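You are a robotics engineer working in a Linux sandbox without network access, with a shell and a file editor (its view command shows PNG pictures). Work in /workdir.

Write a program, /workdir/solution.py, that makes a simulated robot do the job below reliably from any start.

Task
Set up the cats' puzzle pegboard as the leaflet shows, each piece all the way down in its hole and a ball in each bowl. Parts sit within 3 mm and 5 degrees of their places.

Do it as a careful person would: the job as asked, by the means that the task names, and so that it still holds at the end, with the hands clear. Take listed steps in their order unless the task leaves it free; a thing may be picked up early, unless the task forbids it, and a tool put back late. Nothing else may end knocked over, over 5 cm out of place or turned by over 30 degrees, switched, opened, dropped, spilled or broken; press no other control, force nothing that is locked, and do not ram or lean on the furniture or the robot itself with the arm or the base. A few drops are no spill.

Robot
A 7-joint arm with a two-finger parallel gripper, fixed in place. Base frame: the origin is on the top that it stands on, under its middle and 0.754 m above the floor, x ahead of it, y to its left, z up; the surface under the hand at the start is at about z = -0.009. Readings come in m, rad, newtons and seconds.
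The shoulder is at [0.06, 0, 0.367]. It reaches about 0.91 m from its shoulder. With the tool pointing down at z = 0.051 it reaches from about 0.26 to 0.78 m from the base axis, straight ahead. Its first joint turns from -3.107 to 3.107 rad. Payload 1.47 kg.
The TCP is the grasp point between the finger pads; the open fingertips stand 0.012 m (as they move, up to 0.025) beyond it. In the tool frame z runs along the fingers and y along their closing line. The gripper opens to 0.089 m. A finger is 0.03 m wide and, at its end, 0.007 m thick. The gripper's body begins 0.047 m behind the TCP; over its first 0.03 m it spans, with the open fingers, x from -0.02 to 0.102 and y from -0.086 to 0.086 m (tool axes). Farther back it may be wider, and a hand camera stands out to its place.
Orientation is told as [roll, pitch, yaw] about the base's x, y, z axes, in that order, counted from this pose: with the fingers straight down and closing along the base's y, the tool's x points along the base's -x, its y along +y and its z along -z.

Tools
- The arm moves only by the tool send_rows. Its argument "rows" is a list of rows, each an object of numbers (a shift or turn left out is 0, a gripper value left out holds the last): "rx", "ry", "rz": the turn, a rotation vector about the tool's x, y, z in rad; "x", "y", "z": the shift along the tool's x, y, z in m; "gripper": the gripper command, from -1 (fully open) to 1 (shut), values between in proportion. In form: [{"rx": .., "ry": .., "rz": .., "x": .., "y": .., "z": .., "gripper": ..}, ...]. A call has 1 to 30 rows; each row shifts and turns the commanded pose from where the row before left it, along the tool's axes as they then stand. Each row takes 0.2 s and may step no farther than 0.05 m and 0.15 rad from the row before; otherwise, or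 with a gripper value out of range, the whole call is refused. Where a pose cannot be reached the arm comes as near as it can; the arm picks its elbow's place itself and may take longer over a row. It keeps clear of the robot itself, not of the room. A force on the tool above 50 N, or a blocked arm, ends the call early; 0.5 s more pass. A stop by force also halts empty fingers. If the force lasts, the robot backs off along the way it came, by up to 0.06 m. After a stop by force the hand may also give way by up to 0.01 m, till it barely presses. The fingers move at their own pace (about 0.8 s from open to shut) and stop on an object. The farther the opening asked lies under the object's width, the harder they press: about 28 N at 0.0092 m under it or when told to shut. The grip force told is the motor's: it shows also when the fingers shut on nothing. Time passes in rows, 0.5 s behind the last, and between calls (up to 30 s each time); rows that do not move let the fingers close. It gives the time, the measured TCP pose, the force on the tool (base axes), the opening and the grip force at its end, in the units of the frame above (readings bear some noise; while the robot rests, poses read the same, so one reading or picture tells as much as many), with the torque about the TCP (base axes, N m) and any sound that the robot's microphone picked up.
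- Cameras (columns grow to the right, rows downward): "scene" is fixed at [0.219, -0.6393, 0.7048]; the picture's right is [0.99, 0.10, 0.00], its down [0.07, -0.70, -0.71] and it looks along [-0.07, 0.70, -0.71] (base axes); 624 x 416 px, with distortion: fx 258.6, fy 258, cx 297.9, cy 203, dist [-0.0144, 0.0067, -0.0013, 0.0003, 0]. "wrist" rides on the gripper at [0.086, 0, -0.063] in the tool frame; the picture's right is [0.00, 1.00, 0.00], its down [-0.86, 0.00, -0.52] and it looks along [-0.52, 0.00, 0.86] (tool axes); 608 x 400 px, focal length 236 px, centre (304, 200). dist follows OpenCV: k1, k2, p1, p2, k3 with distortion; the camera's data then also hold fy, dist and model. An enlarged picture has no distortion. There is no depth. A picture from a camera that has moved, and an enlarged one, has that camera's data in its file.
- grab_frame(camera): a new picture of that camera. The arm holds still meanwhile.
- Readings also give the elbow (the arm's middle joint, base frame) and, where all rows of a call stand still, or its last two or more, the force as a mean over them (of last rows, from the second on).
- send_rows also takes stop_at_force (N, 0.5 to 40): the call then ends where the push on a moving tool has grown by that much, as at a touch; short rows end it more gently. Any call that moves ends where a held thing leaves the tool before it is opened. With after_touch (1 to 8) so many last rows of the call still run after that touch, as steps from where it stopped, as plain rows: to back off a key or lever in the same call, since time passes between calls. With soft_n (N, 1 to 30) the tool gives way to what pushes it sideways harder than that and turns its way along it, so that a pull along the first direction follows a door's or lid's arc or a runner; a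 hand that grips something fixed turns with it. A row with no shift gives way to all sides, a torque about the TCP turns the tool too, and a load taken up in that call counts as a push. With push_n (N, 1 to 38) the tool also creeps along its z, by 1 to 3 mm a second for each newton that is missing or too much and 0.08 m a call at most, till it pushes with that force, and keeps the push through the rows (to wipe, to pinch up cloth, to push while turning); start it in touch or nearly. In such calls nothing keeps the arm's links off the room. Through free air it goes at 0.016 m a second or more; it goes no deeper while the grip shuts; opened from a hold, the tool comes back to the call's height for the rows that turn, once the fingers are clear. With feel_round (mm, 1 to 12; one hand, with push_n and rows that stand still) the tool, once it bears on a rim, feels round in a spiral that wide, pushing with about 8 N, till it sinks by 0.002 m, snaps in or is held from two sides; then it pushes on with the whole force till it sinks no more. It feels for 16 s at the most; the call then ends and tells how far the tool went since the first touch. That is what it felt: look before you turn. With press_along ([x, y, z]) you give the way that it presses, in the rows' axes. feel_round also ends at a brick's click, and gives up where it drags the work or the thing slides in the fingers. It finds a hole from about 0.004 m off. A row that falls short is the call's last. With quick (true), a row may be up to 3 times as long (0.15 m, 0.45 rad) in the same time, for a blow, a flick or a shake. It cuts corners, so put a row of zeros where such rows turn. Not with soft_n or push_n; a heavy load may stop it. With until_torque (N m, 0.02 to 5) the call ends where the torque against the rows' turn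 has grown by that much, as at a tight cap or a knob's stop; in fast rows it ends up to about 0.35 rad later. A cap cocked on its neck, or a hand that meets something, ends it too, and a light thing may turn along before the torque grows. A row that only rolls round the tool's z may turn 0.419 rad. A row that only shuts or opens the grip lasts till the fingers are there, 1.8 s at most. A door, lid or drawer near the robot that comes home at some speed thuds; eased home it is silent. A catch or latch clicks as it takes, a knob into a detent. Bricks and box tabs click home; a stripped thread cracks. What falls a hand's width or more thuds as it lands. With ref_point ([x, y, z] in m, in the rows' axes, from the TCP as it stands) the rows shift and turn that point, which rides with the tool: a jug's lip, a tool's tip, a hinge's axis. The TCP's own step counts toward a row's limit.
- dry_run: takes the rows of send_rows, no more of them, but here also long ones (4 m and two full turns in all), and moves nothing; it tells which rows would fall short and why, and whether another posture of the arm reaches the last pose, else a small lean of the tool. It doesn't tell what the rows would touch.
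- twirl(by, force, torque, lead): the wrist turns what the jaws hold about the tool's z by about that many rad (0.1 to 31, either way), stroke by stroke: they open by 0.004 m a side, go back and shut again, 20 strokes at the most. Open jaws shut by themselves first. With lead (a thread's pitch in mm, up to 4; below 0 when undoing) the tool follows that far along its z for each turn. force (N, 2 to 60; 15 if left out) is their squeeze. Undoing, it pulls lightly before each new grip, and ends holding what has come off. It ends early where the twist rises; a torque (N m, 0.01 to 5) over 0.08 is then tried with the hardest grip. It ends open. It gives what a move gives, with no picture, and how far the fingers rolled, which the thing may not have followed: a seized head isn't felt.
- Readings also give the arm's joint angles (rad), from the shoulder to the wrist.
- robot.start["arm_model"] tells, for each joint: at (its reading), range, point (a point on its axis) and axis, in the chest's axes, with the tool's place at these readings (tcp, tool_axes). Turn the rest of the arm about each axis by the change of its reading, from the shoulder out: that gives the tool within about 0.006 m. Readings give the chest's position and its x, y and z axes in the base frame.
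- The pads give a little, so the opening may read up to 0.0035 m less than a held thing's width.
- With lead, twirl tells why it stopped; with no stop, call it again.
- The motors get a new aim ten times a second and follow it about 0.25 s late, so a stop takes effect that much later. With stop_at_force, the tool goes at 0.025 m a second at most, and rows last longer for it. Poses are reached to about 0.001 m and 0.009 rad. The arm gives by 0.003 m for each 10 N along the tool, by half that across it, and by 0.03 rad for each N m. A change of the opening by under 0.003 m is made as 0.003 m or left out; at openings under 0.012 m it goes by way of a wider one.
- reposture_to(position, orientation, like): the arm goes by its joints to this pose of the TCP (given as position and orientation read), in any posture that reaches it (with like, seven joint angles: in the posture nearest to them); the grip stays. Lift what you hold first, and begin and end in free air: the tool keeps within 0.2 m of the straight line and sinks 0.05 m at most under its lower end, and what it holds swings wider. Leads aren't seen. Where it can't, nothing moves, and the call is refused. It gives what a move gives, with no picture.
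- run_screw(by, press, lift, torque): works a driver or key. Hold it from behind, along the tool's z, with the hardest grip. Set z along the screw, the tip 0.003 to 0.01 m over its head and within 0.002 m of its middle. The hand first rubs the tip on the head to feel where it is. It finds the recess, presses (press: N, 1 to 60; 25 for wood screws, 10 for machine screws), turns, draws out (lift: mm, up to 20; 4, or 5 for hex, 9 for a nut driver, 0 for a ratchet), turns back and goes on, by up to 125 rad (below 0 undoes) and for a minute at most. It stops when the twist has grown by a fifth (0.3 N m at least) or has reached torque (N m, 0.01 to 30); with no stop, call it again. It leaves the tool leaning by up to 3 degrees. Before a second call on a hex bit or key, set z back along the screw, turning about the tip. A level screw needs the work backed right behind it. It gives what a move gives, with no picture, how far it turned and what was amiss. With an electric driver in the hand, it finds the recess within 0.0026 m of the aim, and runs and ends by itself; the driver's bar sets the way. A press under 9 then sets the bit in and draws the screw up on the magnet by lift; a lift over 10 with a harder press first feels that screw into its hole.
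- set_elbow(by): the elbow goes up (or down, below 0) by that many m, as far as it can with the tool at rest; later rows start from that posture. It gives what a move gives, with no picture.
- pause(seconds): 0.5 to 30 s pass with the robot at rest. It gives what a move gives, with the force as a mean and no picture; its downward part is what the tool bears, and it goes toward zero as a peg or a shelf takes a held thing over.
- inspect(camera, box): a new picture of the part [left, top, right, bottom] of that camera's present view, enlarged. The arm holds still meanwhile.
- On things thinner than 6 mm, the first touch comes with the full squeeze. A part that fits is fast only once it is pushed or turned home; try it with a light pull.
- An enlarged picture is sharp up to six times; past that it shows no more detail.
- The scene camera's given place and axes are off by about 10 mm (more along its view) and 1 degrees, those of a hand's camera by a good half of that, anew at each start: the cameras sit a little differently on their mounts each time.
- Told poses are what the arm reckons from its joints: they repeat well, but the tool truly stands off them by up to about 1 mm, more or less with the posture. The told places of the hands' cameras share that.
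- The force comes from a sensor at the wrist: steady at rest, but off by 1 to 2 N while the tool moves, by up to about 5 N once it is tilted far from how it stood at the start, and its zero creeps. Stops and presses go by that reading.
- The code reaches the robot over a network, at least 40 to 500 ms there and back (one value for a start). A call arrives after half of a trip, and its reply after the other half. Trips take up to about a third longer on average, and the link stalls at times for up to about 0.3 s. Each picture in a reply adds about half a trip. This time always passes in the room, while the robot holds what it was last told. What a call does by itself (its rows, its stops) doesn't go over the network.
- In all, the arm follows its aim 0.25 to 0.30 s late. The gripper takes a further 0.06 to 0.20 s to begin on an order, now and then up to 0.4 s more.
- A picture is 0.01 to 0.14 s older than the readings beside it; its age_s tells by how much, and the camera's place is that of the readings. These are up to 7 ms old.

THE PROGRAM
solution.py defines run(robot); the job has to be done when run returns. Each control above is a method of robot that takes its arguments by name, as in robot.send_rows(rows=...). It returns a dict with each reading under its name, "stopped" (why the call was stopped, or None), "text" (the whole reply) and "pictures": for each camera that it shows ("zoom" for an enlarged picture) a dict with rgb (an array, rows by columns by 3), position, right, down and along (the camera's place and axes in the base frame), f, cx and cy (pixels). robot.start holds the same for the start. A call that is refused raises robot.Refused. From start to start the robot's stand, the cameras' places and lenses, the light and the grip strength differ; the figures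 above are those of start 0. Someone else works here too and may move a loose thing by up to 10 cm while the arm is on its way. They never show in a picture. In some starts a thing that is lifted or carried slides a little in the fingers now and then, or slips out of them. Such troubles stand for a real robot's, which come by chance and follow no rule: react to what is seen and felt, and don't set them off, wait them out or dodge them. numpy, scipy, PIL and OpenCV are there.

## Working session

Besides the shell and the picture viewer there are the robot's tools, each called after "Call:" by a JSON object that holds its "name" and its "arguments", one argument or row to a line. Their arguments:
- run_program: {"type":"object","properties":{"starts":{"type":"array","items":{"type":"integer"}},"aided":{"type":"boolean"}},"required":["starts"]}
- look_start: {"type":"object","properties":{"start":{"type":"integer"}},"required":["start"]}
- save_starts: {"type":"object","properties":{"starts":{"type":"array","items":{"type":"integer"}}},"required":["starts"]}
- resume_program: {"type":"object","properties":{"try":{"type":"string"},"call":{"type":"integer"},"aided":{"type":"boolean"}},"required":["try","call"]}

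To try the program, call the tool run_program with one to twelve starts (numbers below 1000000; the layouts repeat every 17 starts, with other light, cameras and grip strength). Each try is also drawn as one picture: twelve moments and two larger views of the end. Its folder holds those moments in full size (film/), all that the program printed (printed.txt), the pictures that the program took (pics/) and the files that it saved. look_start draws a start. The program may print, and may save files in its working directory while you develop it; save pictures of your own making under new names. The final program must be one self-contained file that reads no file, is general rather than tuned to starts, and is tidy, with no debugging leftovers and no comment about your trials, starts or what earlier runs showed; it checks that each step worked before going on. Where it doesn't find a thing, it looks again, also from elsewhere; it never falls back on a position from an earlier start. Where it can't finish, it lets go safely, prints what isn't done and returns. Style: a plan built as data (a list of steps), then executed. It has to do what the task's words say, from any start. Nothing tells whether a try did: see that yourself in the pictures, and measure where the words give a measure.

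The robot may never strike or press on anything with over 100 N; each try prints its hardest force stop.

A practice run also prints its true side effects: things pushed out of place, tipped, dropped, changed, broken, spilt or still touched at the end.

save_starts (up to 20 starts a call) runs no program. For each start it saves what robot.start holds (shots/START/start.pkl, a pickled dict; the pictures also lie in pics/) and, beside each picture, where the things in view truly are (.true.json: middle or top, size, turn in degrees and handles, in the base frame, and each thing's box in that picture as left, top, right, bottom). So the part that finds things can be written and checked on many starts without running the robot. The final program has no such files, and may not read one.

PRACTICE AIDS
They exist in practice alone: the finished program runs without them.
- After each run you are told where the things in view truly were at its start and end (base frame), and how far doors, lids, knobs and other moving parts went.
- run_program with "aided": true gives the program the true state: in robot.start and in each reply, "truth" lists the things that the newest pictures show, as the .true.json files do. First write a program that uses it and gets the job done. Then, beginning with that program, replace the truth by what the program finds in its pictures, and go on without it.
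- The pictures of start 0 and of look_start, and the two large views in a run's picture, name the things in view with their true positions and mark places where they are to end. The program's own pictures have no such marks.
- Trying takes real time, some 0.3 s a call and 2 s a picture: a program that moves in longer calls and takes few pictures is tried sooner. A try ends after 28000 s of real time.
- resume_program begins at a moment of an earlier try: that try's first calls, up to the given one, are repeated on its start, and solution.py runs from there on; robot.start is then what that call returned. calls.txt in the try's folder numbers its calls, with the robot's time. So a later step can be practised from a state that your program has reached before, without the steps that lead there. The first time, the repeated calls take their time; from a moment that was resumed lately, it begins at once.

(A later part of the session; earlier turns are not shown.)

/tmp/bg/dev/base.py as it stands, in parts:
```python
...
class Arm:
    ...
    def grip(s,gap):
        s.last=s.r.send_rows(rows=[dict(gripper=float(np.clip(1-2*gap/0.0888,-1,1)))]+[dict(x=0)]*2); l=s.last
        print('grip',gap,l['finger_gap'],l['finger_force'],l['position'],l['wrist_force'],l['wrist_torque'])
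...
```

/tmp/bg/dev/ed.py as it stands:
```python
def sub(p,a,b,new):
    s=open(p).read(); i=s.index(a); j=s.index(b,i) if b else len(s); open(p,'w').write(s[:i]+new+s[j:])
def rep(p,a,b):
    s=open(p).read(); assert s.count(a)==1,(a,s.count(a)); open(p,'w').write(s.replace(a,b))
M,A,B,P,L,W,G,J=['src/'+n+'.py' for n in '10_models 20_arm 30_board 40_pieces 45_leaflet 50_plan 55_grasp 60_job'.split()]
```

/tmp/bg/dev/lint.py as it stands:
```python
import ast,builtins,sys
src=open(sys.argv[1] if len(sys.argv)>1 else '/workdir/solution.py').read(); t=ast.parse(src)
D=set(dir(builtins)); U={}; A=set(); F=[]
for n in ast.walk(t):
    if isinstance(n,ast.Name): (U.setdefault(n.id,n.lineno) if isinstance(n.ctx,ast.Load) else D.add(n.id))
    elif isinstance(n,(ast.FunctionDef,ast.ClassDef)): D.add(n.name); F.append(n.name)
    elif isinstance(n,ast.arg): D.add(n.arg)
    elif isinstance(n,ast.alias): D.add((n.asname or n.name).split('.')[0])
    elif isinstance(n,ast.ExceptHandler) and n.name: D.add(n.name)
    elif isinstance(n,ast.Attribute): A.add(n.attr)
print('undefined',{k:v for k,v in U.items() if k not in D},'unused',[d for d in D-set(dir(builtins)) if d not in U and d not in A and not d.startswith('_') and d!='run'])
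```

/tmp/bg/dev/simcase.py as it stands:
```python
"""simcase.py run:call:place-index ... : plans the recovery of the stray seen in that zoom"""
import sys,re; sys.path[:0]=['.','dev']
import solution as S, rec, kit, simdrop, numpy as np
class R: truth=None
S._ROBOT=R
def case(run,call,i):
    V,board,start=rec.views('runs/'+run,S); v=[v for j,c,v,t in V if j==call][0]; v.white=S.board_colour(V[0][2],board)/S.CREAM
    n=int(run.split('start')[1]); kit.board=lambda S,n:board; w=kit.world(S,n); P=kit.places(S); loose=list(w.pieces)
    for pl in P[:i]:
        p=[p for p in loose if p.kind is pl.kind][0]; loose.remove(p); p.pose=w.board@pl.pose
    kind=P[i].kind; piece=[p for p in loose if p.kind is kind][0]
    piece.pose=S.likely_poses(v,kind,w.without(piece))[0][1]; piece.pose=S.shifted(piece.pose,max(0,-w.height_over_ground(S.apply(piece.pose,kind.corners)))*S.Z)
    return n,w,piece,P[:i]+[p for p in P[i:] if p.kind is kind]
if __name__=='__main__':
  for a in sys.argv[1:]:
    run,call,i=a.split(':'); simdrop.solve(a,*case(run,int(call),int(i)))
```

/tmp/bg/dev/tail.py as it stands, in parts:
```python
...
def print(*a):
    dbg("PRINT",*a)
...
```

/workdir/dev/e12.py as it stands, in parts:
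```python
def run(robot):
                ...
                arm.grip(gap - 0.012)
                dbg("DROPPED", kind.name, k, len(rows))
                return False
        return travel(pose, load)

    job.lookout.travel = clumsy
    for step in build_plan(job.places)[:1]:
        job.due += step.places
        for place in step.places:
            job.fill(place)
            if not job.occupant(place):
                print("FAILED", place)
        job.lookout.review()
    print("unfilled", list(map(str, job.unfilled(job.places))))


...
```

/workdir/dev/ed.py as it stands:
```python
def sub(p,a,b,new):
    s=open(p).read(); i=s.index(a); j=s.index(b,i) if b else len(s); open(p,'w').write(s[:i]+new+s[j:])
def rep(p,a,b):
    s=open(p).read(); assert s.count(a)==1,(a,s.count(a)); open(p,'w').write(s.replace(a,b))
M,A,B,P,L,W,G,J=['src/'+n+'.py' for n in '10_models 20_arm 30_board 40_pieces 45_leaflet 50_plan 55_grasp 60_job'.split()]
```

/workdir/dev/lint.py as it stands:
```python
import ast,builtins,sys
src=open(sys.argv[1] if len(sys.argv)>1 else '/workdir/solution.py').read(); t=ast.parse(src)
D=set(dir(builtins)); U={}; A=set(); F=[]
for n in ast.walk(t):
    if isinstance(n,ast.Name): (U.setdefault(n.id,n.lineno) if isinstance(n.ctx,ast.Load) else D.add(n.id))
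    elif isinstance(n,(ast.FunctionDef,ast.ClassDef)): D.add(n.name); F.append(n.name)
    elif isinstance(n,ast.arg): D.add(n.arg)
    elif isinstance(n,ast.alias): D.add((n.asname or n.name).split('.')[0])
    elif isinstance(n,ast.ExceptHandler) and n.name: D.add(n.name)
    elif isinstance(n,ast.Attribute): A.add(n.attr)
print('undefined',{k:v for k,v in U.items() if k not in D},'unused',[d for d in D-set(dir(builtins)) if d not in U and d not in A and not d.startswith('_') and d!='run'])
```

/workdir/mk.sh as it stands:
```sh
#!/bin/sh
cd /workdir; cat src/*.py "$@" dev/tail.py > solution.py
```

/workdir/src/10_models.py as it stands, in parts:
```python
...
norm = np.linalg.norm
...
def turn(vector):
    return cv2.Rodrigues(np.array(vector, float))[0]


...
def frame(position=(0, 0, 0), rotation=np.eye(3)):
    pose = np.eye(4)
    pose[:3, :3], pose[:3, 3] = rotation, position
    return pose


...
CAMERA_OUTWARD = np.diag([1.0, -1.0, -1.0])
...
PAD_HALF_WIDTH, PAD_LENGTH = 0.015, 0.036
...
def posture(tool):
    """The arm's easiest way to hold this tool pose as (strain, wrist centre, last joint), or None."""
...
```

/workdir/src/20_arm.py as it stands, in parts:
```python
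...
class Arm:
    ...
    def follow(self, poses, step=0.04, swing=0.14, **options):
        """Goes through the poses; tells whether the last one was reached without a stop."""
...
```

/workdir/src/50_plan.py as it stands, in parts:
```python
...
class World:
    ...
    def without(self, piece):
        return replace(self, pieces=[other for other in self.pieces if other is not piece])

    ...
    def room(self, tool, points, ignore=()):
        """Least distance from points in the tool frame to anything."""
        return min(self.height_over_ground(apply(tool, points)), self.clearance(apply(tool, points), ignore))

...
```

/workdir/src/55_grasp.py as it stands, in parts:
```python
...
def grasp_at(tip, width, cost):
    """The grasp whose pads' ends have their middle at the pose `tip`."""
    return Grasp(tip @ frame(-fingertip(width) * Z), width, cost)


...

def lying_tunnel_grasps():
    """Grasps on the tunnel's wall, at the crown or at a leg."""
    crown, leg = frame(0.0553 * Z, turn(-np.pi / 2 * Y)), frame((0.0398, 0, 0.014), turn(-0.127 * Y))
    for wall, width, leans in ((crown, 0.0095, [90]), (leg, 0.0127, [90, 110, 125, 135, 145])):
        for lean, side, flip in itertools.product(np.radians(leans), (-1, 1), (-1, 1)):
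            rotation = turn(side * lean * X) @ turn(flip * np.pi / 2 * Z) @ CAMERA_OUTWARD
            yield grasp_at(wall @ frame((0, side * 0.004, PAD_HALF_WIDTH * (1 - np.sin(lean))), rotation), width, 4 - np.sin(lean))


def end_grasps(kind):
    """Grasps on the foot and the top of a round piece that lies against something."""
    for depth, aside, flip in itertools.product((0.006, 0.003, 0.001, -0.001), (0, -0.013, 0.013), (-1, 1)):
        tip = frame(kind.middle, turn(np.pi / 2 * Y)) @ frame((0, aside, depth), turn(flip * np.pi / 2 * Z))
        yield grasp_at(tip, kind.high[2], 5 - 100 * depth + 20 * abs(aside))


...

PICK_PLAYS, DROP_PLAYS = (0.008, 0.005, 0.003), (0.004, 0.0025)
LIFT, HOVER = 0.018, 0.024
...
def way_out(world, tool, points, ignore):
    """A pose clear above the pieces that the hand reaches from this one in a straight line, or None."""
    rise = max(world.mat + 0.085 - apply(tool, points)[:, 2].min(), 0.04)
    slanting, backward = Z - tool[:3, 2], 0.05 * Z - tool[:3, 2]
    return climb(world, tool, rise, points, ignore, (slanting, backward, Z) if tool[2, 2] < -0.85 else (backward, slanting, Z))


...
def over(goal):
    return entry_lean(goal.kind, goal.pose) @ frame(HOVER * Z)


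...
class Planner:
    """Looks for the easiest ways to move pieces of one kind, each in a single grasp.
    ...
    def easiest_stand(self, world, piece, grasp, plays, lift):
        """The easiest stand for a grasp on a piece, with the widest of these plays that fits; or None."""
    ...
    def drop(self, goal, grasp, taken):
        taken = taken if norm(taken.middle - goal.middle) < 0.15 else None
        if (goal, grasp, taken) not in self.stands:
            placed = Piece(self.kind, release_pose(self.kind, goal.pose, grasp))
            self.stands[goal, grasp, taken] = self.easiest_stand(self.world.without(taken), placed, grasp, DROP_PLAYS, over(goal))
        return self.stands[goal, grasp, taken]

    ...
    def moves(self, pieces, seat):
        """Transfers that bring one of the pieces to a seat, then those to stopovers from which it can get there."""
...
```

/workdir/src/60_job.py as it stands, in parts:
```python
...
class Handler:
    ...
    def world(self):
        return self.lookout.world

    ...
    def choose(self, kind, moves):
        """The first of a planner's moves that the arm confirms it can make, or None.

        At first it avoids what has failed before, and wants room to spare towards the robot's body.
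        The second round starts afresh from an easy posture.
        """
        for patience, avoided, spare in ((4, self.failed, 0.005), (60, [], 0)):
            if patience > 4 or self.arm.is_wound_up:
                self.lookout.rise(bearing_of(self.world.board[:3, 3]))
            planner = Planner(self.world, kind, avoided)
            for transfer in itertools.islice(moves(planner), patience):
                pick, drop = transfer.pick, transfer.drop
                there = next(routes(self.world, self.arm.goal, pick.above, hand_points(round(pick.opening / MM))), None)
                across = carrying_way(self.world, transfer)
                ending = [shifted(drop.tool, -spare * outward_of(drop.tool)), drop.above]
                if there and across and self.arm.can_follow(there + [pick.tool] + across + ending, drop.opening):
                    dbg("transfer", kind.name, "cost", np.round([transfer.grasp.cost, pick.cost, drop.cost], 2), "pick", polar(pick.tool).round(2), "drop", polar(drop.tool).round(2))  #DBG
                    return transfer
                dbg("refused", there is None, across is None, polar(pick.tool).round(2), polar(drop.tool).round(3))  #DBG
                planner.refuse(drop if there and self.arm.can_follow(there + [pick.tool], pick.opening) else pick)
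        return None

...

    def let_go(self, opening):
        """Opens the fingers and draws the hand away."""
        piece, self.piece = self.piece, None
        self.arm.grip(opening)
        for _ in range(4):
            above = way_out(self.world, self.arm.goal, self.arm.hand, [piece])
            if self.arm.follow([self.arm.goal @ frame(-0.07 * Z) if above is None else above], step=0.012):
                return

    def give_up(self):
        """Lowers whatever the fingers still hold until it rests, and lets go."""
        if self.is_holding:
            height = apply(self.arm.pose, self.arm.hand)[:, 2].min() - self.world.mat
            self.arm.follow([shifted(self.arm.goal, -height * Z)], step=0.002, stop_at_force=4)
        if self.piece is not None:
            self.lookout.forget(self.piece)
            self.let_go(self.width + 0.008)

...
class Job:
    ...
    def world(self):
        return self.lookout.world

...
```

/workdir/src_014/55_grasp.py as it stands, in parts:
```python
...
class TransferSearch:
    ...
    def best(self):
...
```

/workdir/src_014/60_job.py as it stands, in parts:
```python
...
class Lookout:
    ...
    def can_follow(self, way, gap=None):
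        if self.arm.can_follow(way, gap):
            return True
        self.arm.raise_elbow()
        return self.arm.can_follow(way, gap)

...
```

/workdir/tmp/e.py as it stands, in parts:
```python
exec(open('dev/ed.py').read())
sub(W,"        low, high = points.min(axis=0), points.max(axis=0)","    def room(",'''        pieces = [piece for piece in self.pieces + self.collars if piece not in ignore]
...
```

View /workdir/runs/023_start6/film.png

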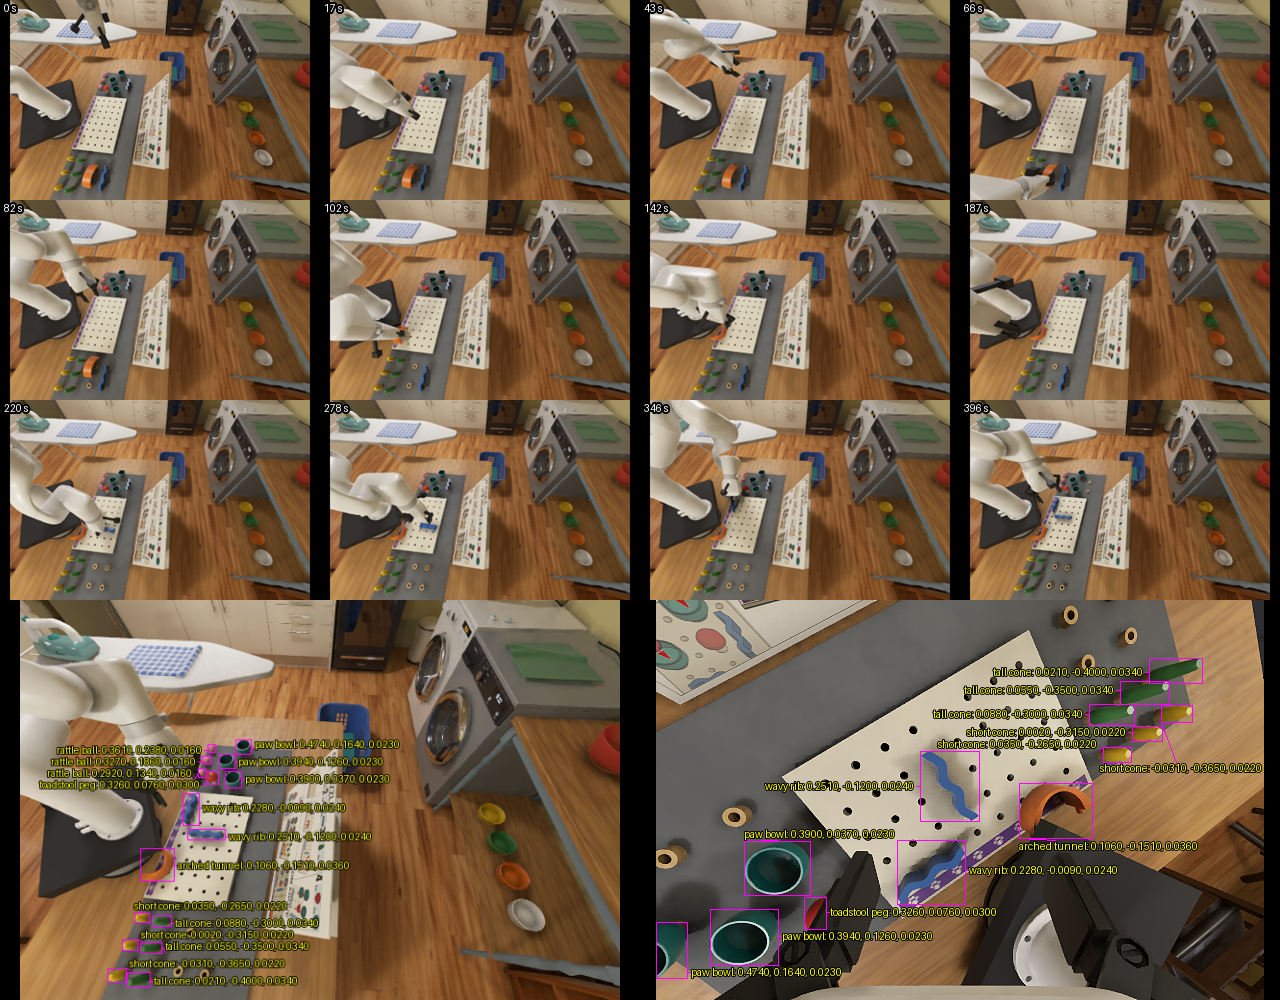

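```bash
cd /workdir && python - <<'E'
import numpy as np
t=np.linspace(0,np.pi,2000)
O=np.c_[46*np.cos(t),12+48*np.sin(t)]; I=np.c_[34*np.cos(t),12+43*np.sin(t)]; P=np.vstack([O,I])
for a in (90,70,55,40,25):
    c=np.array([40*np.cos(np.radians(a)),12+45.5*np.sin(np.radians(a))]); best=[]
    for s in np.radians(a)+np.arange(-.5,.5,.002):
        n=np.array([np.cos(s),np.sin(s)]); u=np.array([-n[1],n[0]])
        Q=P[(abs((P-c)@u)<15)&(np.linalg.norm(P-c,axis=1)<25)]; d=(Q-c)@n
        best.append((np.ptp(d),s,*(c+n*(d.max()+d.min())/2)))
    print(a,np.round(min(best),3))
E
```

```text
90 [ 9.404  1.571  0.    55.298]
70 [10.089  1.132 12.866 53.022]
55 [11.203  0.834 21.926 48.151]
40 [12.443  0.574 29.604 40.576]
25 [13.441  0.344 35.213 30.857]
```

```bash
cd /workdir && export OMP_NUM_THREADS=1 OPENBLAS_NUM_THREADS=1 && python - <<'E'
exec(open('dev/ed.py').read())
sub(G,"def lying_tunnel_grasps","def end_grasps",'''def lying_tunnel_grasps():
    """Grasps on the tunnel's wall from its crown down to a leg; each spot has its slope and its width between the pads."""
    spots = [((0, 0, 0.0553), 1.571, 0.0095), ((0.0219, 0, 0.0482), 0.834, 0.0112), ((0.0398, 0, 0.014), 0.127, 0.0127)]
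    for (spot, slope, width), lean in itertools.product(spots, np.radians([90, 110, 125, 135, 145])):
        for short, side, flip in itertools.product((0.004, 0.011), (-1, 1), (-1, 1)):
            rotation = turn(side * lean * X) @ turn(flip * np.pi / 2 * Z) @ CAMERA_OUTWARD
            tip = frame(spot, turn(-slope * Y)) @ frame((0, side * short, PAD_HALF_WIDTH * (1 - np.sin(lean))), rotation)
            yield grasp_at(tip, width, 3.5 + 130 * short - np.sin(lean))


''')
rep(G,"PICK_PLAYS, DROP_PLAYS = (0.008, 0.005, 0.003), (0.004, 0.0025)","PICK_PLAYS, DROP_PLAYS, LAY_PLAYS = (0.008, 0.005, 0.003), (0.004, 0.0025), (0.011, 0.008)")
rep(G,"""            self.stands[goal, grasp, taken] = self.easiest_stand(self.world.without(taken), placed, grasp, DROP_PLAYS, over(goal))
""","""            plays = DROP_PLAYS if goal.is_upright else LAY_PLAYS
            self.stands[goal, grasp, taken] = self.easiest_stand(self.world.without(taken), placed, grasp, plays, over(goal))
""")
sub(J,"    def let_go(self, opening):","    def give_up",'''    def let_go(self, opening):
        """Opens the fingers and draws the hand away, if need be after a turn about their closing line."""
        piece, self.piece = self.piece, None
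        self.arm.grip(opening)
        for twist in (0, 0, 0, 0.12, -0.12, 0.25, -0.25, 0):
            start = self.arm.goal @ frame(rotation=turn(twist * Y))
            above = way_out(self.world, start, self.arm.hand, [piece])
            way = [start] * bool(twist) + [start @ frame(-0.07 * Z) if above is None else above]
            if twist and not (self.world.room(start, self.arm.hand, [piece]) > 0 and self.arm.can_follow(way)):
                continue
            if self.arm.follow(way, step=0.012):
                return

''')
rep(J,"""            planner = Planner(self.world, kind, avoided)
            for transfer in itertools.islice(moves(planner), patience):
                pick, drop = transfer.pick, transfer.drop
""","""            planner = Planner(self.world, kind, avoided)
            for transfer in itertools.islice(moves(planner), patience):
                pick, drop = transfer.pick, transfer.drop
""")
E
grep -n "def choose" -A22 src/60_job.py | head -5; for s in runs/02[23]_*/log.txt; do awk -v f=$s '/refused (True|False)/{n++} /transfer /{if(n) printf "%s ", n; n=0} END{print "", f}' $s; done
```

```text
237:    def choose(self, kind, moves):
238-        """The first of a planner's moves that the arm confirms it can make, or None.
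239-
240-        At first it avoids what has failed before, and wants room to spare towards the robot's body.
241-        The second round starts afresh from an easy posture.
1 11  runs/022_start0/log.txt
1  runs/022_start10/log.txt
10  runs/022_start12/log.txt
9  runs/022_start13/log.txt
1 1 12  runs/022_start15/log.txt
4  runs/022_start16/log.txt
6 2 1  runs/022_start2/log.txt
4  runs/022_start4/log.txt
 runs/022_start5/log.txt
1 4  runs/022_start7/log.txt
1  runs/023_start0/log.txt
 runs/023_start1/log.txt
 runs/023_start10/log.txt
10 4  runs/023_start12/log.txt
3 3 3 3 3 3 3 3 3 3 3 2  runs/023_start13/log.txt
8 1  runs/023_start14/log.txt
2 1 1  runs/023_start3/log.txt
 runs/023_start4/log.txt
 runs/023_start6/log.txt
 runs/023_start8/log.txt
```

```bash
cd /workdir && export OMP_NUM_THREADS=1 OPENBLAS_NUM_THREADS=1 && python - <<'E'
exec(open('dev/ed.py').read())
rep(J,"""        The second round starts afresh from an easy posture.
        \"\"\"
        for patience, avoided, spare in ((4, self.failed, 0.005), (60, [], 0)):
            if patience > 4 or self.arm.is_wound_up:
""","""        If the best move will not do, it starts afresh from an easy posture.
        \"\"\"
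        for patience, afresh, avoided, spare in ((1, False, self.failed, 0.005), (4, True, self.failed, 0.005), (60, False, [], 0)):
            if afresh or self.arm.is_wound_up:
""")
E
./mk.sh dev/e12.py; python dev/lint.py; python dev/simcase.py 023_start6:95:0;  (timeout 500 python dev/simdrop.py "range(2000,2024)" 0 > tmp/a.txt &  timeout 500 python dev/simdrop.py "range(3000,3030)" 1 2 3 4 5 > tmp/b.txt; wait); cat tmp/a.txt tmp/b.txt | cut -c1-150
```

```text
undefined {} unused []
OK   023_start6:95:0 L6 arched tunnel t91 at [  87. -105.]: stop37(5.4,1/53,3s)
OK   2000 L4 arched tunnel t174 at [168. -42.]: stop90(4.0,45/45,3s) stop37(4.5,0/53,1s)
OK   2001 L0 arched tunnel t90 at [157. -74.]: stop37(4.7,0/53,1s) seat(3.5,46/30,6s)
OK   2002 L14 arched tunnel t174 at [116. -69.]: stop90(4.0,45/45,2s) stop37(4.3,0/53,2s) seat(1.9,38/10,5s)
OK   2003 L13 arched tunnel t90 at [243.  10.]: stop37(4.9,0/53,1s)
OK   2004 L12 arched tunnel t174 at [212.  20.]: stop90(4.3,56/35,4s) stop37(4.3,0/53,3s) seat(4.9,52/40,6s)
OK   2005 L5 arched tunnel t90 at [154. -21.]: stop37(4.4,0/53,1s)
OK   2006 L2 arched tunnel t174 at [144. -90.]: stop90(3.7,46/45,2s) stop37(4.4,0/53,1s) seat(2.4,46/30,6s)
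OK   2007 L6 arched tunnel t90 at [100. -76.]: stop37(4.4,0/53,1s)
OK   2008 L11 arched tunnel t174 at [110. -46.]: stop90(4.1,45/45,1s) stop37(4.4,0/53,1s)
OK   2009 L15 arched tunnel t90 at [154.   9.]: stop37(4.3,0/53,1s) seat(3.4,41/20,6s)
OK   2010 L13 arched tunnel t90 at [151. -28.]: stop37(4.4,0/53,1s)
OK   2011 L12 arched tunnel t90 at [ 75. -66.]: stop37(4.9,0/53,3s) seat(4.9,52/40,6s)
OK   2012 L14 arched tunnel t90 at [257.  33.]: stop37(4.5,0/53,2s) seat(1.9,38/10,5s)
OK   2013 L8 arched tunnel t90 at [220.  31.]: stop37(4.8,0/53,1s)
OK   2014 L6 arched tunnel t174 at [158. -36.]: stop90(4.2,46/45,1s) stop37(4.3,0/53,1s)
OK   2015 L13 arched tunnel t90 at [156. -82.]: stop37(4.3,0/53,1s)
OK   2016 L3 arched tunnel t174 at [154. -56.]: stop90(4.0,46/45,2s) stop37(4.3,0/53,1s)
OK   2017 L7 arched tunnel t174 at [220.   9.]: stop90(4.6,45/45,2s) stop37(4.3,0/53,1s)
OK   2018 L5 arched tunnel t90 at [169. -17.]: stop37(4.3,0/53,1s)
OK   2019 L5 arched tunnel t90 at [145. -29.]: stop37(4.3,0/53,1s)
OK   2020 L0 arched tunnel t174 at [147. -32.]: stop90(4.0,46/45,3s) stop37(4.3,0/53,2s) seat(3.5,46/30,6s)
OK   2021 L12 arched tunnel t90 at [306.  44.]: stop37(4.8,0/53,2s) seat(4.9,52/40,6s)
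OK   2022 L12 arched tunnel t174 at [372.  63.]: stop90(3.9,45/45,3s) stop37(4.3,0/53,2s) seat(4.9,52/40,6s)
OK   2023 L8 arched tunnel t174 at [ 70. -57.]: stop90(4.0,45/45,1s) stop37(4.3,0/53,1s)
OK   3000 L13 short cone t106 at [151.  -2.]: stop90(4.0,6/10,71s) seat(4.6,45/45,2s)
OK   3001 L5 paw bowl t180 at [-197.   94.]: aside-wav(1.3,0/0,40s) stop90(6.3,40/50,7s) seat(1.8,47/45,3s)
OK   3002 L7 wavy rib t90 at [-105.   51.]: stop90(3.8,45/45,1s) seat(2.1,45/45,2s)
OK   3003 L16 wavy rib t180 at [  6. -34.]: stop90(4.9,40/50,2s) seat(2.0,45/45,2s)
OK   3004 L5 paw bowl t64 at [-275.   41.]:
OK   3005 L9 wavy rib t180 at [-129.   41.]: stop90(4.6,40/50,2s) seat(2.1,45/45,2s)
OK   3006 L2 wavy rib t90 at [-11. -70.]: stop90(4.4,45/45,12s) seat(2.1,45/45,1s)
OK   3007 L16 short cone t106 at [18. 77.]: seat(9.1,61/45,1s)
OK   3008 L13 paw bowl t64 at [-149.    9.]:
OK   3009 L4 paw bowl t64 at [-140.   -9.]:
OK   3010 L16 wavy rib t90 at [  9. -13.]: stop90(3.4,45/45,1s) seat(2.0,45/45,2s)
OK   3011 L15 paw bowl t64 at [-265.   75.]:
OK   3012 L10 tall cone t95 at [150.  27.]: seat(5.4,55/40,2s)
OK   3013 L14 wavy rib t180 at [ 36. -48.]: stop90(4.8,40/50,2s) seat(2.0,45/45,1s)
OK   3014 L4 short cone t106 at [323. -77.]: stop90(4.8,14/30,81s) seat(4.0,45/45,1s)
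OK   3015 L8 wavy rib t90 at [-107.  -97.]: stop90(3.4,45/45,1s) seat(2.0,45/45,2s)
OK   3016 L11 paw bowl t64 at [-139.   19.]:
OK   3017 L3 tall cone t95 at [230.  78.]: seat(8.3,57/40,1s)
OK   3018 L9 short cone t106 at [ 214. -124.]: seat(10.1,62/50,1s)
OK   3019 L14 short cone t90 at [106.  -5.]: seat(5.9,52/40,1s)
OK   3020 L10 toadstool peg t129 at [-200.  -84.]: stop90(5.5,11/52,9s) seat(1.6,45/45,3s)
OK   3021 L9 tall cone t95 at [166. -26.]: seat(4.4,47/50,1s)
OK   3022 L15 tall cone t95 at [300. -17.]: stop95(4.7,16/16,20s) seat(4.6,45/50,1s)
OK   3023 L5 wavy rib t180 at [180. 114.]: stop90(4.7,40/50,1s) seat(2.0,45/45,2s)
OK   3024 L2 short cone t106 at [110.   3.]: stop90(5.7,16/30,64s) seat(5.5,50/40,2s)
OK   3025 L15 paw bowl t64 at [-142.  -30.]:
OK   3026 L3 toadstool peg t180 at [-96. -24.]: stop90(5.0,40/52,11s) seat(1.6,45/45,5s)
OK   3027 L6 wavy rib t180 at [-101.  -15.]: stop90(4.7,40/50,2s) seat(2.1,45/45,2s)
OK   3028 L2 tall cone t95 at [235.   6.]: stop95(5.1,28/25,58s) seat(5.6,55/40,1s)
OK   3029 L6 short cone t106 at [243. -64.]: seat(7.6,56/50,1s)
```

```bash
cd /workdir && sed -e 's/for place in step.places:/for place in step.places[:1]:/' -e 's/^    print("unfilled".*/    print("end")/' dev/e12.py > dev/e13.py && ./mk.sh dev/e13.py && python dev/lint.py
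```

```text
undefined {} unused []
```

Call:
{"name": "run_program", "arguments": {
  "starts": [0,6,10,12,13,14,2,15],
  "aided": true
}}

```text
start 0: the program ran to its end; ended at 342 s after 145 calls; force stops 0; side effects: none; picture: runs/024_start0/film.png
truly, at the start (base frame, m): wavy rib middle [0.549, 0.052, 0.019], turned -132.0 degrees; wavy rib middle [0.176, -0.367, 0.019], turned -132.0 degrees; short cone middle [0.067, -0.189, 0.021], turned -132.0 degrees; short cone middle [0.027, -0.234, 0.021], turned -132.0 degrees; short cone middle [-0.013, -0.278, 0.021], turned -132.0 degrees; paw bowl middle [0.462, 0.059, 0.022], turned -132.0 degrees; paw bowl middle [0.479, 0.146, 0.022], turned -132.0 degrees; paw bowl middle [0.563, 0.173, 0.022], turned -132.0 degrees; arched tunnel middle [0.127, -0.323, 0.029], turned -132.0 degrees; tall cone middle [0.114, -0.231, 0.033], turned -132.0 degrees; tall cone middle [0.074, -0.275, 0.033], turned -132.0 degrees; tall cone middle [0.034, -0.32, 0.033], turned -132.0 degrees; toadstool peg middle [0.404, 0.107, 0.029], turned -132.0 degrees; rattle ball middle [0.379, 0.169, 0.016], turned -132.0 degrees; rattle ball middle [0.42, 0.216, 0.016], turned -132.0 degrees; rattle ball middle [0.461, 0.262, 0.016], turned -132.0 degrees
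truly, at the end (base frame, m): wavy rib middle [0.549, 0.052, 0.019], turned -132.0 degrees; wavy rib middle [0.176, -0.367, 0.019], turned -132.0 degrees; short cone middle [0.067, -0.189, 0.021], turned -132.0 degrees; short cone middle [0.027, -0.234, 0.021], turned -132.0 degrees; short cone middle [-0.013, -0.278, 0.021], turned -132.0 degrees; paw bowl middle [0.462, 0.059, 0.022], turned -132.0 degrees; paw bowl middle [0.479, 0.146, 0.022], turned -132.0 degrees; paw bowl middle [0.563, 0.173, 0.022], turned -132.0 degrees; arched tunnel middle [0.162, -0.113, 0.034], turned -132.0 degrees; tall cone middle [0.114, -0.231, 0.033], turned -132.0 degrees; tall cone middle [0.074, -0.275, 0.033], turned -132.0 degrees; tall cone middle [0.034, -0.32, 0.033], turned -132.0 degrees; toadstool peg middle [0.404, 0.107, 0.029], turned -132.0 degrees; rattle ball middle [0.379, 0.169, 0.016], turned -132.0 degrees; rattle ball middle [0.42, 0.216, 0.016], turned -132.0 degrees; rattle ball middle [0.461, 0.262, 0.016], turned -132.0 degrees
[55] PRINT The arched tunnel: it is not in the fingers.
[145] PRINT end

start 6: the program ran to its end; ended at 314 s after 163 calls; force stops 0; side effects: none; picture: runs/024_start6/film.png
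truly, at the start (base frame, m): wavy rib middle [0.477, 0.042, 0.02], turned -123.0 degrees; wavy rib middle [0.169, -0.425, 0.02], turned -123.0 degrees; short cone middle [0.035, -0.265, 0.022], turned -123.0 degrees; short cone middle [0.002, -0.315, 0.022], turned -123.0 degrees; short cone middle [-0.031, -0.365, 0.022], turned -123.0 degrees; paw bowl middle [0.39, 0.037, 0.023], turned -123.0 degrees; paw bowl middle [0.395, 0.126, 0.023], turned -123.0 degrees; paw bowl middle [0.474, 0.164, 0.023], turned -123.0 degrees; arched tunnel middle [0.115, -0.389, 0.03], turned -123.0 degrees; tall cone middle [0.088, -0.3, 0.034], turned -123.0 degrees; tall cone middle [0.055, -0.35, 0.034], turned -123.0 degrees; tall cone middle [0.022, -0.4, 0.034], turned -123.0 degrees; toadstool peg middle [0.326, 0.076, 0.03], turned -123.0 degrees; rattle ball middle [0.292, 0.134, 0.016], turned -123.0 degrees; rattle ball middle [0.327, 0.186, 0.016], turned -123.0 degrees; rattle ball middle [0.361, 0.238, 0.016], turned -123.0 degrees
truly, at the end (base frame, m): wavy rib middle [0.477, 0.042, 0.02], turned -123.0 degrees; wavy rib middle [0.169, -0.425, 0.02], turned -123.0 degrees; short cone middle [0.035, -0.265, 0.022], turned -123.0 degrees; short cone middle [0.002, -0.315, 0.022], turned -123.0 degrees; short cone middle [-0.031, -0.365, 0.022], turned -123.0 degrees; paw bowl middle [0.39, 0.037, 0.023], turned -123.0 degrees; paw bowl middle [0.395, 0.126, 0.023], turned -123.0 degrees; paw bowl middle [0.474, 0.164, 0.023], turned -123.0 degrees; arched tunnel middle [0.117, -0.176, 0.034], turned 57.0 degrees; tall cone middle [0.088, -0.299, 0.034], turned -123.0 degrees; tall cone middle [0.055, -0.35, 0.034], turned -123.0 degrees; tall cone middle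 [0.022, -0.4, 0.034], turned -123.0 degrees; toadstool peg middle [0.326, 0.076, 0.03], turned -123.0 degrees; rattle ball middle [0.292, 0.134, 0.016], turned -123.0 degrees; rattle ball middle [0.327, 0.186, 0.016], turned -123.0 degrees; rattle ball middle [0.361, 0.238, 0.016], turned -123.0 degrees
[59] PRINT The arched tunnel: it is not in the fingers.
[95] PRINT The arched tunnel: it is not in the fingers.
[163] PRINT end

start 10: the program ran to its end; ended at 246 s after 131 calls; force stops 0; side effects: none; picture: runs/024_start10/film.png
truly, at the start (base frame, m): wavy rib middle [0.355, 0.215, 0.02], turned -86.0 degrees; wavy rib middle [0.392, -0.344, 0.02], turned -86.0 degrees; short cone middle [0.188, -0.297, 0.022], turned -86.0 degrees; short cone middle [0.192, -0.357, 0.022], turned -86.0 degrees; short cone middle [0.196, -0.417, 0.022], turned -86.0 degrees; paw bowl middle [0.289, 0.158, 0.023], turned -86.0 degrees; paw bowl middle [0.239, 0.231, 0.023], turned -86.0 degrees; paw bowl middle [0.279, 0.31, 0.023], turned -86.0 degrees; arched tunnel middle [0.327, -0.348, 0.03], turned -86.0 degrees; tall cone middle [0.251, -0.293, 0.034], turned -86.0 degrees; tall cone middle [0.255, -0.353, 0.034], turned -86.0 degrees; tall cone middle [0.259, -0.413, 0.034], turned -86.0 degrees; toadstool peg middle [0.214, 0.15, 0.03], turned -86.0 degrees; rattle ball middle [0.152, 0.176, 0.017], turned -86.0 degrees; rattle ball middle [0.148, 0.238, 0.017], turned -86.0 degrees; rattle ball middle [0.144, 0.3, 0.017], turned -86.0 degrees
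truly, at the end (base frame, m): wavy rib middle [0.355, 0.215, 0.02], turned -86.0 degrees; wavy rib middle [0.392, -0.344, 0.02], turned -86.0 degrees; short cone middle [0.188, -0.297, 0.022], turned -86.0 degrees; short cone middle [0.192, -0.357, 0.022], turned -86.0 degrees; short cone middle [0.196, -0.417, 0.022], turned -86.0 degrees; paw bowl middle [0.289, 0.158, 0.023], turned -86.0 degrees; paw bowl middle [0.239, 0.231, 0.023], turned -86.0 degrees; paw bowl middle [0.279, 0.31, 0.023], turned -86.0 degrees; arched tunnel middle [0.199, -0.175, 0.035], turned -87.0 degrees; tall cone middle [0.251, -0.293, 0.034], turned -86.0 degrees; tall cone middle [0.255, -0.353, 0.034], turned -86.0 degrees; tall cone middle [0.259, -0.413, 0.034], turned -86.0 degrees; toadstool peg middle [0.214, 0.15, 0.03], turned -86.0 degrees; rattle ball middle [0.152, 0.176, 0.017], turned -86.0 degrees; rattle ball middle [0.148, 0.238, 0.017], turned -86.0 degrees; rattle ball middle [0.144, 0.3, 0.017], turned -86.0 degrees
[101] PRINT The arched tunnel: it is not in the fingers.
[131] PRINT end

start 12: the program ran to its end; ended at 510 s after 213 calls; force stops 0; side effects: none; picture: runs/024_start12/film.png
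truly, at the start (base frame, m): wavy rib middle [0.408, 0.253, 0.023], turned -97.0 degrees; wavy rib middle [0.34, -0.303, 0.023], turned -97.0 degrees; short cone middle [0.149, -0.219, 0.025], turned -97.0 degrees; short cone middle [0.142, -0.279, 0.025], turned -97.0 degrees; short cone middle [0.135, -0.339, 0.025], turned -97.0 degrees; paw bowl middle [0.332, 0.21, 0.026], turned -97.0 degrees; paw bowl middle [0.296, 0.291, 0.026], turned -97.0 degrees; paw bowl middle [0.35, 0.361, 0.026], turned -97.0 degrees; arched tunnel middle [0.276, -0.295, 0.033], turned -97.0 degrees; tall cone middle [0.212, -0.227, 0.037], turned -97.0 degrees; tall cone middle [0.204, -0.287, 0.037], turned -97.0 degrees; tall cone middle [0.197, -0.346, 0.037], turned -97.0 degrees; toadstool peg middle [0.257, 0.216, 0.033], turned -97.0 degrees; rattle ball middle [0.201, 0.253, 0.019], turned -97.0 degrees; rattle ball middle [0.209, 0.314, 0.019], turned -97.0 degrees; rattle ball middle [0.216, 0.376, 0.019], turned -97.0 degrees
truly, at the end (base frame, m): wavy rib middle [0.408, 0.253, 0.023], turned -97.0 degrees; wavy rib middle [0.341, -0.303, 0.023], turned -97.0 degrees; short cone middle [0.149, -0.22, 0.025], turned -97.0 degrees; short cone middle [0.142, -0.279, 0.025], turned -97.0 degrees; short cone middle [0.135, -0.339, 0.025], turned -97.0 degrees; paw bowl middle [0.332, 0.21, 0.026], turned -97.0 degrees; paw bowl middle [0.296, 0.29, 0.026], turned -97.0 degrees; arched tunnel middle [0.183, -0.103, 0.037], turned -97.0 degrees; tall cone middle [0.212, -0.227, 0.037], turned -97.0 degrees; tall cone middle [0.204, -0.287, 0.037], turned -97.0 degrees; tall cone middle [0.197, -0.346, 0.037], turned -97.0 degrees; toadstool peg middle [0.257, 0.216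, 0.033], turned -97.0 degrees; rattle ball middle [0.201, 0.253, 0.019], turned -97.0 degrees; rattle ball middle [0.209, 0.314, 0.019], turned -97.0 degrees; rattle ball middle [0.216, 0.376, 0.019], turned -97.0 degrees; puzzle pegboard middle [0.268, -0.013, 0.011], turned -97.0 degrees
[101] PRINT The arched tunnel: it is not in the fingers.
[213] PRINT end

start 13: the program ran to its end; ended at 253 s after 140 calls; force stops 0; side effects: none; picture: runs/024_start13/film.png
truly, at the start (base frame, m): wavy rib middle [0.415, -0.669, 0.02], turned 150.0 degrees; wavy rib middle [-0.069, -0.387, 0.02], turned 150.0 degrees; short cone middle [0.083, -0.244, 0.022], turned 150.0 degrees; short cone middle [0.032, -0.214, 0.022], turned 150.0 degrees; short cone middle [-0.02, -0.184, 0.022], turned 150.0 degrees; paw bowl middle [0.405, -0.582, 0.023], turned 150.0 degrees; paw bowl middle [0.493, -0.581, 0.023], turned 150.0 degrees; paw bowl middle [0.536, -0.659, 0.023], turned 150.0 degrees; arched tunnel middle [-0.036, -0.33, 0.03], turned 150.0 degrees; tall cone middle [0.052, -0.298, 0.034], turned 150.0 degrees; tall cone middle [0.0, -0.268, 0.034], turned 150.0 degrees; tall cone middle [-0.052, -0.238, 0.034], turned 150.0 degrees; toadstool peg middle [0.44, -0.516, 0.03], turned 150.0 degrees; rattle ball middle [0.496, -0.479, 0.016], turned 150.0 degrees; rattle ball middle [0.55, -0.51, 0.016], turned 150.0 degrees; rattle ball middle [0.603, -0.541, 0.016], turned 150.0 degrees
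truly, at the end (base frame, m): wavy rib middle [0.415, -0.669, 0.02], turned 150.0 degrees; wavy rib middle [-0.069, -0.387, 0.02], turned 150.0 degrees; short cone middle [0.083, -0.244, 0.022], turned 150.0 degrees; short cone middle [0.032, -0.214, 0.022], turned 150.0 degrees; short cone middle [-0.02, -0.184, 0.022], turned 150.0 degrees; paw bowl middle [0.405, -0.582, 0.023], turned 150.0 degrees; paw bowl middle [0.493, -0.581, 0.023], turned 150.0 degrees; paw bowl middle [0.536, -0.659, 0.023], turned 150.0 degrees; arched tunnel middle [0.177, -0.322, 0.034], turned 150.0 degrees; tall cone middle [0.052, -0.298, 0.034], turned 150.0 degrees; tall cone middle [0.0, -0.268, 0.034], turned 150.0 degrees; tall cone middle [-0.052, -0.238, 0.034], turned 150.0 degrees; toadstool peg middle [0.44, -0.516, 0.03], turned 150.0 degrees; rattle ball middle [0.496, -0.479, 0.016], turned 150.0 degrees; rattle ball middle [0.55, -0.51, 0.016], turned 150.0 degrees; rattle ball middle [0.603, -0.541, 0.016], turned 150.0 degrees
[71] PRINT The arched tunnel: it is not in the fingers.
[140] PRINT end

start 14: the program ran to its end; ended at 349 s after 176 calls; force stops 0; side effects: none; picture: runs/024_start14/film.png
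truly, at the start (base frame, m): wavy rib middle [0.428, 0.208, 0.021], turned -102.0 degrees; wavy rib middle [0.311, -0.339, 0.021], turned -102.0 degrees; short cone middle [0.128, -0.239, 0.023], turned -102.0 degrees; short cone middle [0.116, -0.297, 0.023], turned -102.0 degrees; short cone middle [0.103, -0.356, 0.023], turned -102.0 degrees; paw bowl middle [0.349, 0.172, 0.024], turned -102.0 degrees; paw bowl middle [0.321, 0.256, 0.024], turned -102.0 degrees; paw bowl middle [0.381, 0.321, 0.024], turned -102.0 degrees; arched tunnel middle [0.248, -0.326, 0.031], turned -102.0 degrees; tall cone middle [0.19, -0.252, 0.035], turned -102.0 degrees; tall cone middle [0.177, -0.311, 0.035], turned -102.0 degrees; tall cone middle [0.165, -0.369, 0.035], turned -102.0 degrees; toadstool peg middle [0.275, 0.185, 0.031], turned -102.0 degrees; rattle ball middle [0.223, 0.227, 0.017], turned -102.0 degrees; rattle ball middle [0.236, 0.287, 0.017], turned -102.0 degrees; rattle ball middle [0.249, 0.348, 0.017], turned -102.0 degrees
truly, at the end (base frame, m): wavy rib middle [0.428, 0.208, 0.021], turned -102.0 degrees; wavy rib middle [0.311, -0.339, 0.021], turned -102.0 degrees; short cone middle [0.128, -0.239, 0.023], turned -102.0 degrees; short cone middle [0.116, -0.297, 0.023], turned -102.0 degrees; short cone middle [0.103, -0.356, 0.023], turned -102.0 degrees; paw bowl middle [0.349, 0.172, 0.024], turned -102.0 degrees; paw bowl middle [0.321, 0.256, 0.024], turned -102.0 degrees; paw bowl middle [0.381, 0.321, 0.024], turned -102.0 degrees; arched tunnel middle [0.173, -0.125, 0.035], turned 78.0 degrees; tall cone middle [0.19, -0.252, 0.035], turned -102.0 degrees; tall cone middle [0.176, -0.311, 0.035], turned -99.0 degrees; tall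 cone middle [0.165, -0.369, 0.035], turned -102.0 degrees; toadstool peg middle [0.275, 0.185, 0.031], turned -102.0 degrees; rattle ball middle [0.223, 0.227, 0.017], turned -102.0 degrees; rattle ball middle [0.236, 0.287, 0.017], turned -102.0 degrees; puzzle pegboard middle [0.266, -0.043, 0.009], turned -102.0 degrees
[80] PRINT The arched tunnel: it is not in the fingers.
[176] PRINT end

start 2: the program ran to its end; ended at 274 s after 108 calls; force stops 0; side effects: none; picture: runs/024_start2/film.png
truly, at the start (base frame, m): wavy rib middle [0.407, 0.359, 0.025], turned -94.0 degrees; wavy rib middle [0.368, -0.199, 0.025], turned -94.0 degrees; short cone middle [0.172, -0.126, 0.027], turned -94.0 degrees; short cone middle [0.168, -0.186, 0.027], turned -94.0 degrees; short cone middle [0.164, -0.245, 0.027], turned -94.0 degrees; paw bowl middle [0.333, 0.312, 0.028], turned -94.0 degrees; paw bowl middle [0.293, 0.391, 0.028], turned -94.0 degrees; paw bowl middle [0.344, 0.464, 0.028], turned -94.0 degrees; arched tunnel middle [0.303, -0.195, 0.035], turned -94.0 degrees; tall cone middle [0.235, -0.13, 0.039], turned -94.0 degrees; tall cone middle [0.231, -0.19, 0.039], turned -94.0 degrees; tall cone middle [0.227, -0.25, 0.039], turned -94.0 degrees; toadstool peg middle [0.258, 0.314, 0.035], turned -94.0 degrees; rattle ball middle [0.2, 0.348, 0.021], turned -94.0 degrees; rattle ball middle [0.205, 0.41, 0.021], turned -94.0 degrees; rattle ball middle [0.209, 0.472, 0.021], turned -94.0 degrees
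truly, at the end (base frame, m): wavy rib middle [0.407, 0.359, 0.025], turned -94.0 degrees; wavy rib middle [0.368, -0.199, 0.025], turned -94.0 degrees; short cone middle [0.173, -0.126, 0.027], turned -94.0 degrees; short cone middle [0.168, -0.186, 0.027], turned -94.0 degrees; short cone middle [0.164, -0.245, 0.027], turned -94.0 degrees; paw bowl middle [0.333, 0.312, 0.028], turned -94.0 degrees; paw bowl middle [0.294, 0.391, 0.028], turned -94.0 degrees; paw bowl middle [0.344, 0.464, 0.028], turned -94.0 degrees; arched tunnel middle [0.201, -0.007, 0.039], turned 86.0 degrees; tall cone middle [0.235, -0.13, 0.039], turned -94.0 degrees; tall cone middle [0.231, -0.19, 0.039], turned -94.0 degrees; tall cone middle [0.227, -0.25, 0.039], turned -94.0 degrees; toadstool peg middle [0.258, 0.314, 0.035], turned -94.0 degrees; rattle ball middle [0.2, 0.349, 0.021], turned -94.0 degrees; rattle ball middle [0.205, 0.41, 0.021], turned -94.0 degrees; rattle ball middle [0.209, 0.472, 0.021], turned -94.0 degrees
[56] PRINT The arched tunnel: it is not in the fingers.
[108] PRINT end

start 15: the program ran to its end; ended at 505 s after 240 calls; force stops 0; side effects: none; picture: runs/024_start15/film.png
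truly, at the start (base frame, m): wavy rib middle [0.563, -0.029, 0.022], turned -140.0 degrees; wavy rib middle [0.132, -0.386, 0.022], turned -140.0 degrees; short cone middle [0.05, -0.194, 0.024], turned -140.0 degrees; short cone middle [0.004, -0.232, 0.024], turned -140.0 degrees; short cone middle [-0.042, -0.27, 0.024], turned -140.0 degrees; paw bowl middle [0.478, -0.008, 0.025], turned -140.0 degrees; paw bowl middle [0.508, 0.075, 0.025], turned -140.0 degrees; paw bowl middle [0.595, 0.089, 0.025], turned -140.0 degrees; arched tunnel middle [0.09, -0.336, 0.032], turned -140.0 degrees; tall cone middle [0.09, -0.242, 0.036], turned -140.0 degrees; tall cone middle [0.044, -0.281, 0.036], turned -140.0 degrees; tall cone middle [-0.002, -0.319, 0.036], turned -140.0 degrees; toadstool peg middle [0.428, 0.047, 0.032], turned -140.0 degrees; rattle ball middle [0.413, 0.113, 0.018], turned -140.0 degrees; rattle ball middle [0.461, 0.152, 0.018], turned -140.0 degrees; rattle ball middle [0.508, 0.192, 0.018], turned -140.0 degrees
truly, at the end (base frame, m): wavy rib middle [0.563, -0.029, 0.022], turned -140.0 degrees; wavy rib middle [0.132, -0.386, 0.022], turned -140.0 degrees; short cone middle [0.051, -0.194, 0.024], turned -140.0 degrees; short cone middle [0.004, -0.232, 0.024], turned -140.0 degrees; short cone middle [-0.042, -0.271, 0.024], turned -140.0 degrees; paw bowl middle [0.478, -0.008, 0.025], turned -140.0 degrees; paw bowl middle [0.508, 0.075, 0.025], turned -140.0 degrees; paw bowl middle [0.596, 0.088, 0.025], turned -140.0 degrees; arched tunnel middle [0.156, -0.126, 0.036], turned -141.0 degrees; tall cone middle [0.09, -0.242, 0.036], turned -140.0 degrees; tall cone middle [0.044, -0.281, 0.036], turned -140.0 degrees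; tall cone middle [-0.002, -0.319, 0.036], turned -140.0 degrees; toadstool peg middle [0.428, 0.047, 0.032], turned -140.0 degrees; rattle ball middle [0.413, 0.113, 0.018], turned -140.0 degrees; rattle ball middle [0.461, 0.152, 0.018], turned -140.0 degrees; rattle ball middle [0.509, 0.192, 0.018], turned -140.0 degrees
[57] PRINT The arched tunnel: it is not in the fingers.
[90] PRINT The arched tunnel: it is not in the fingers.
[240] PRINT end
```

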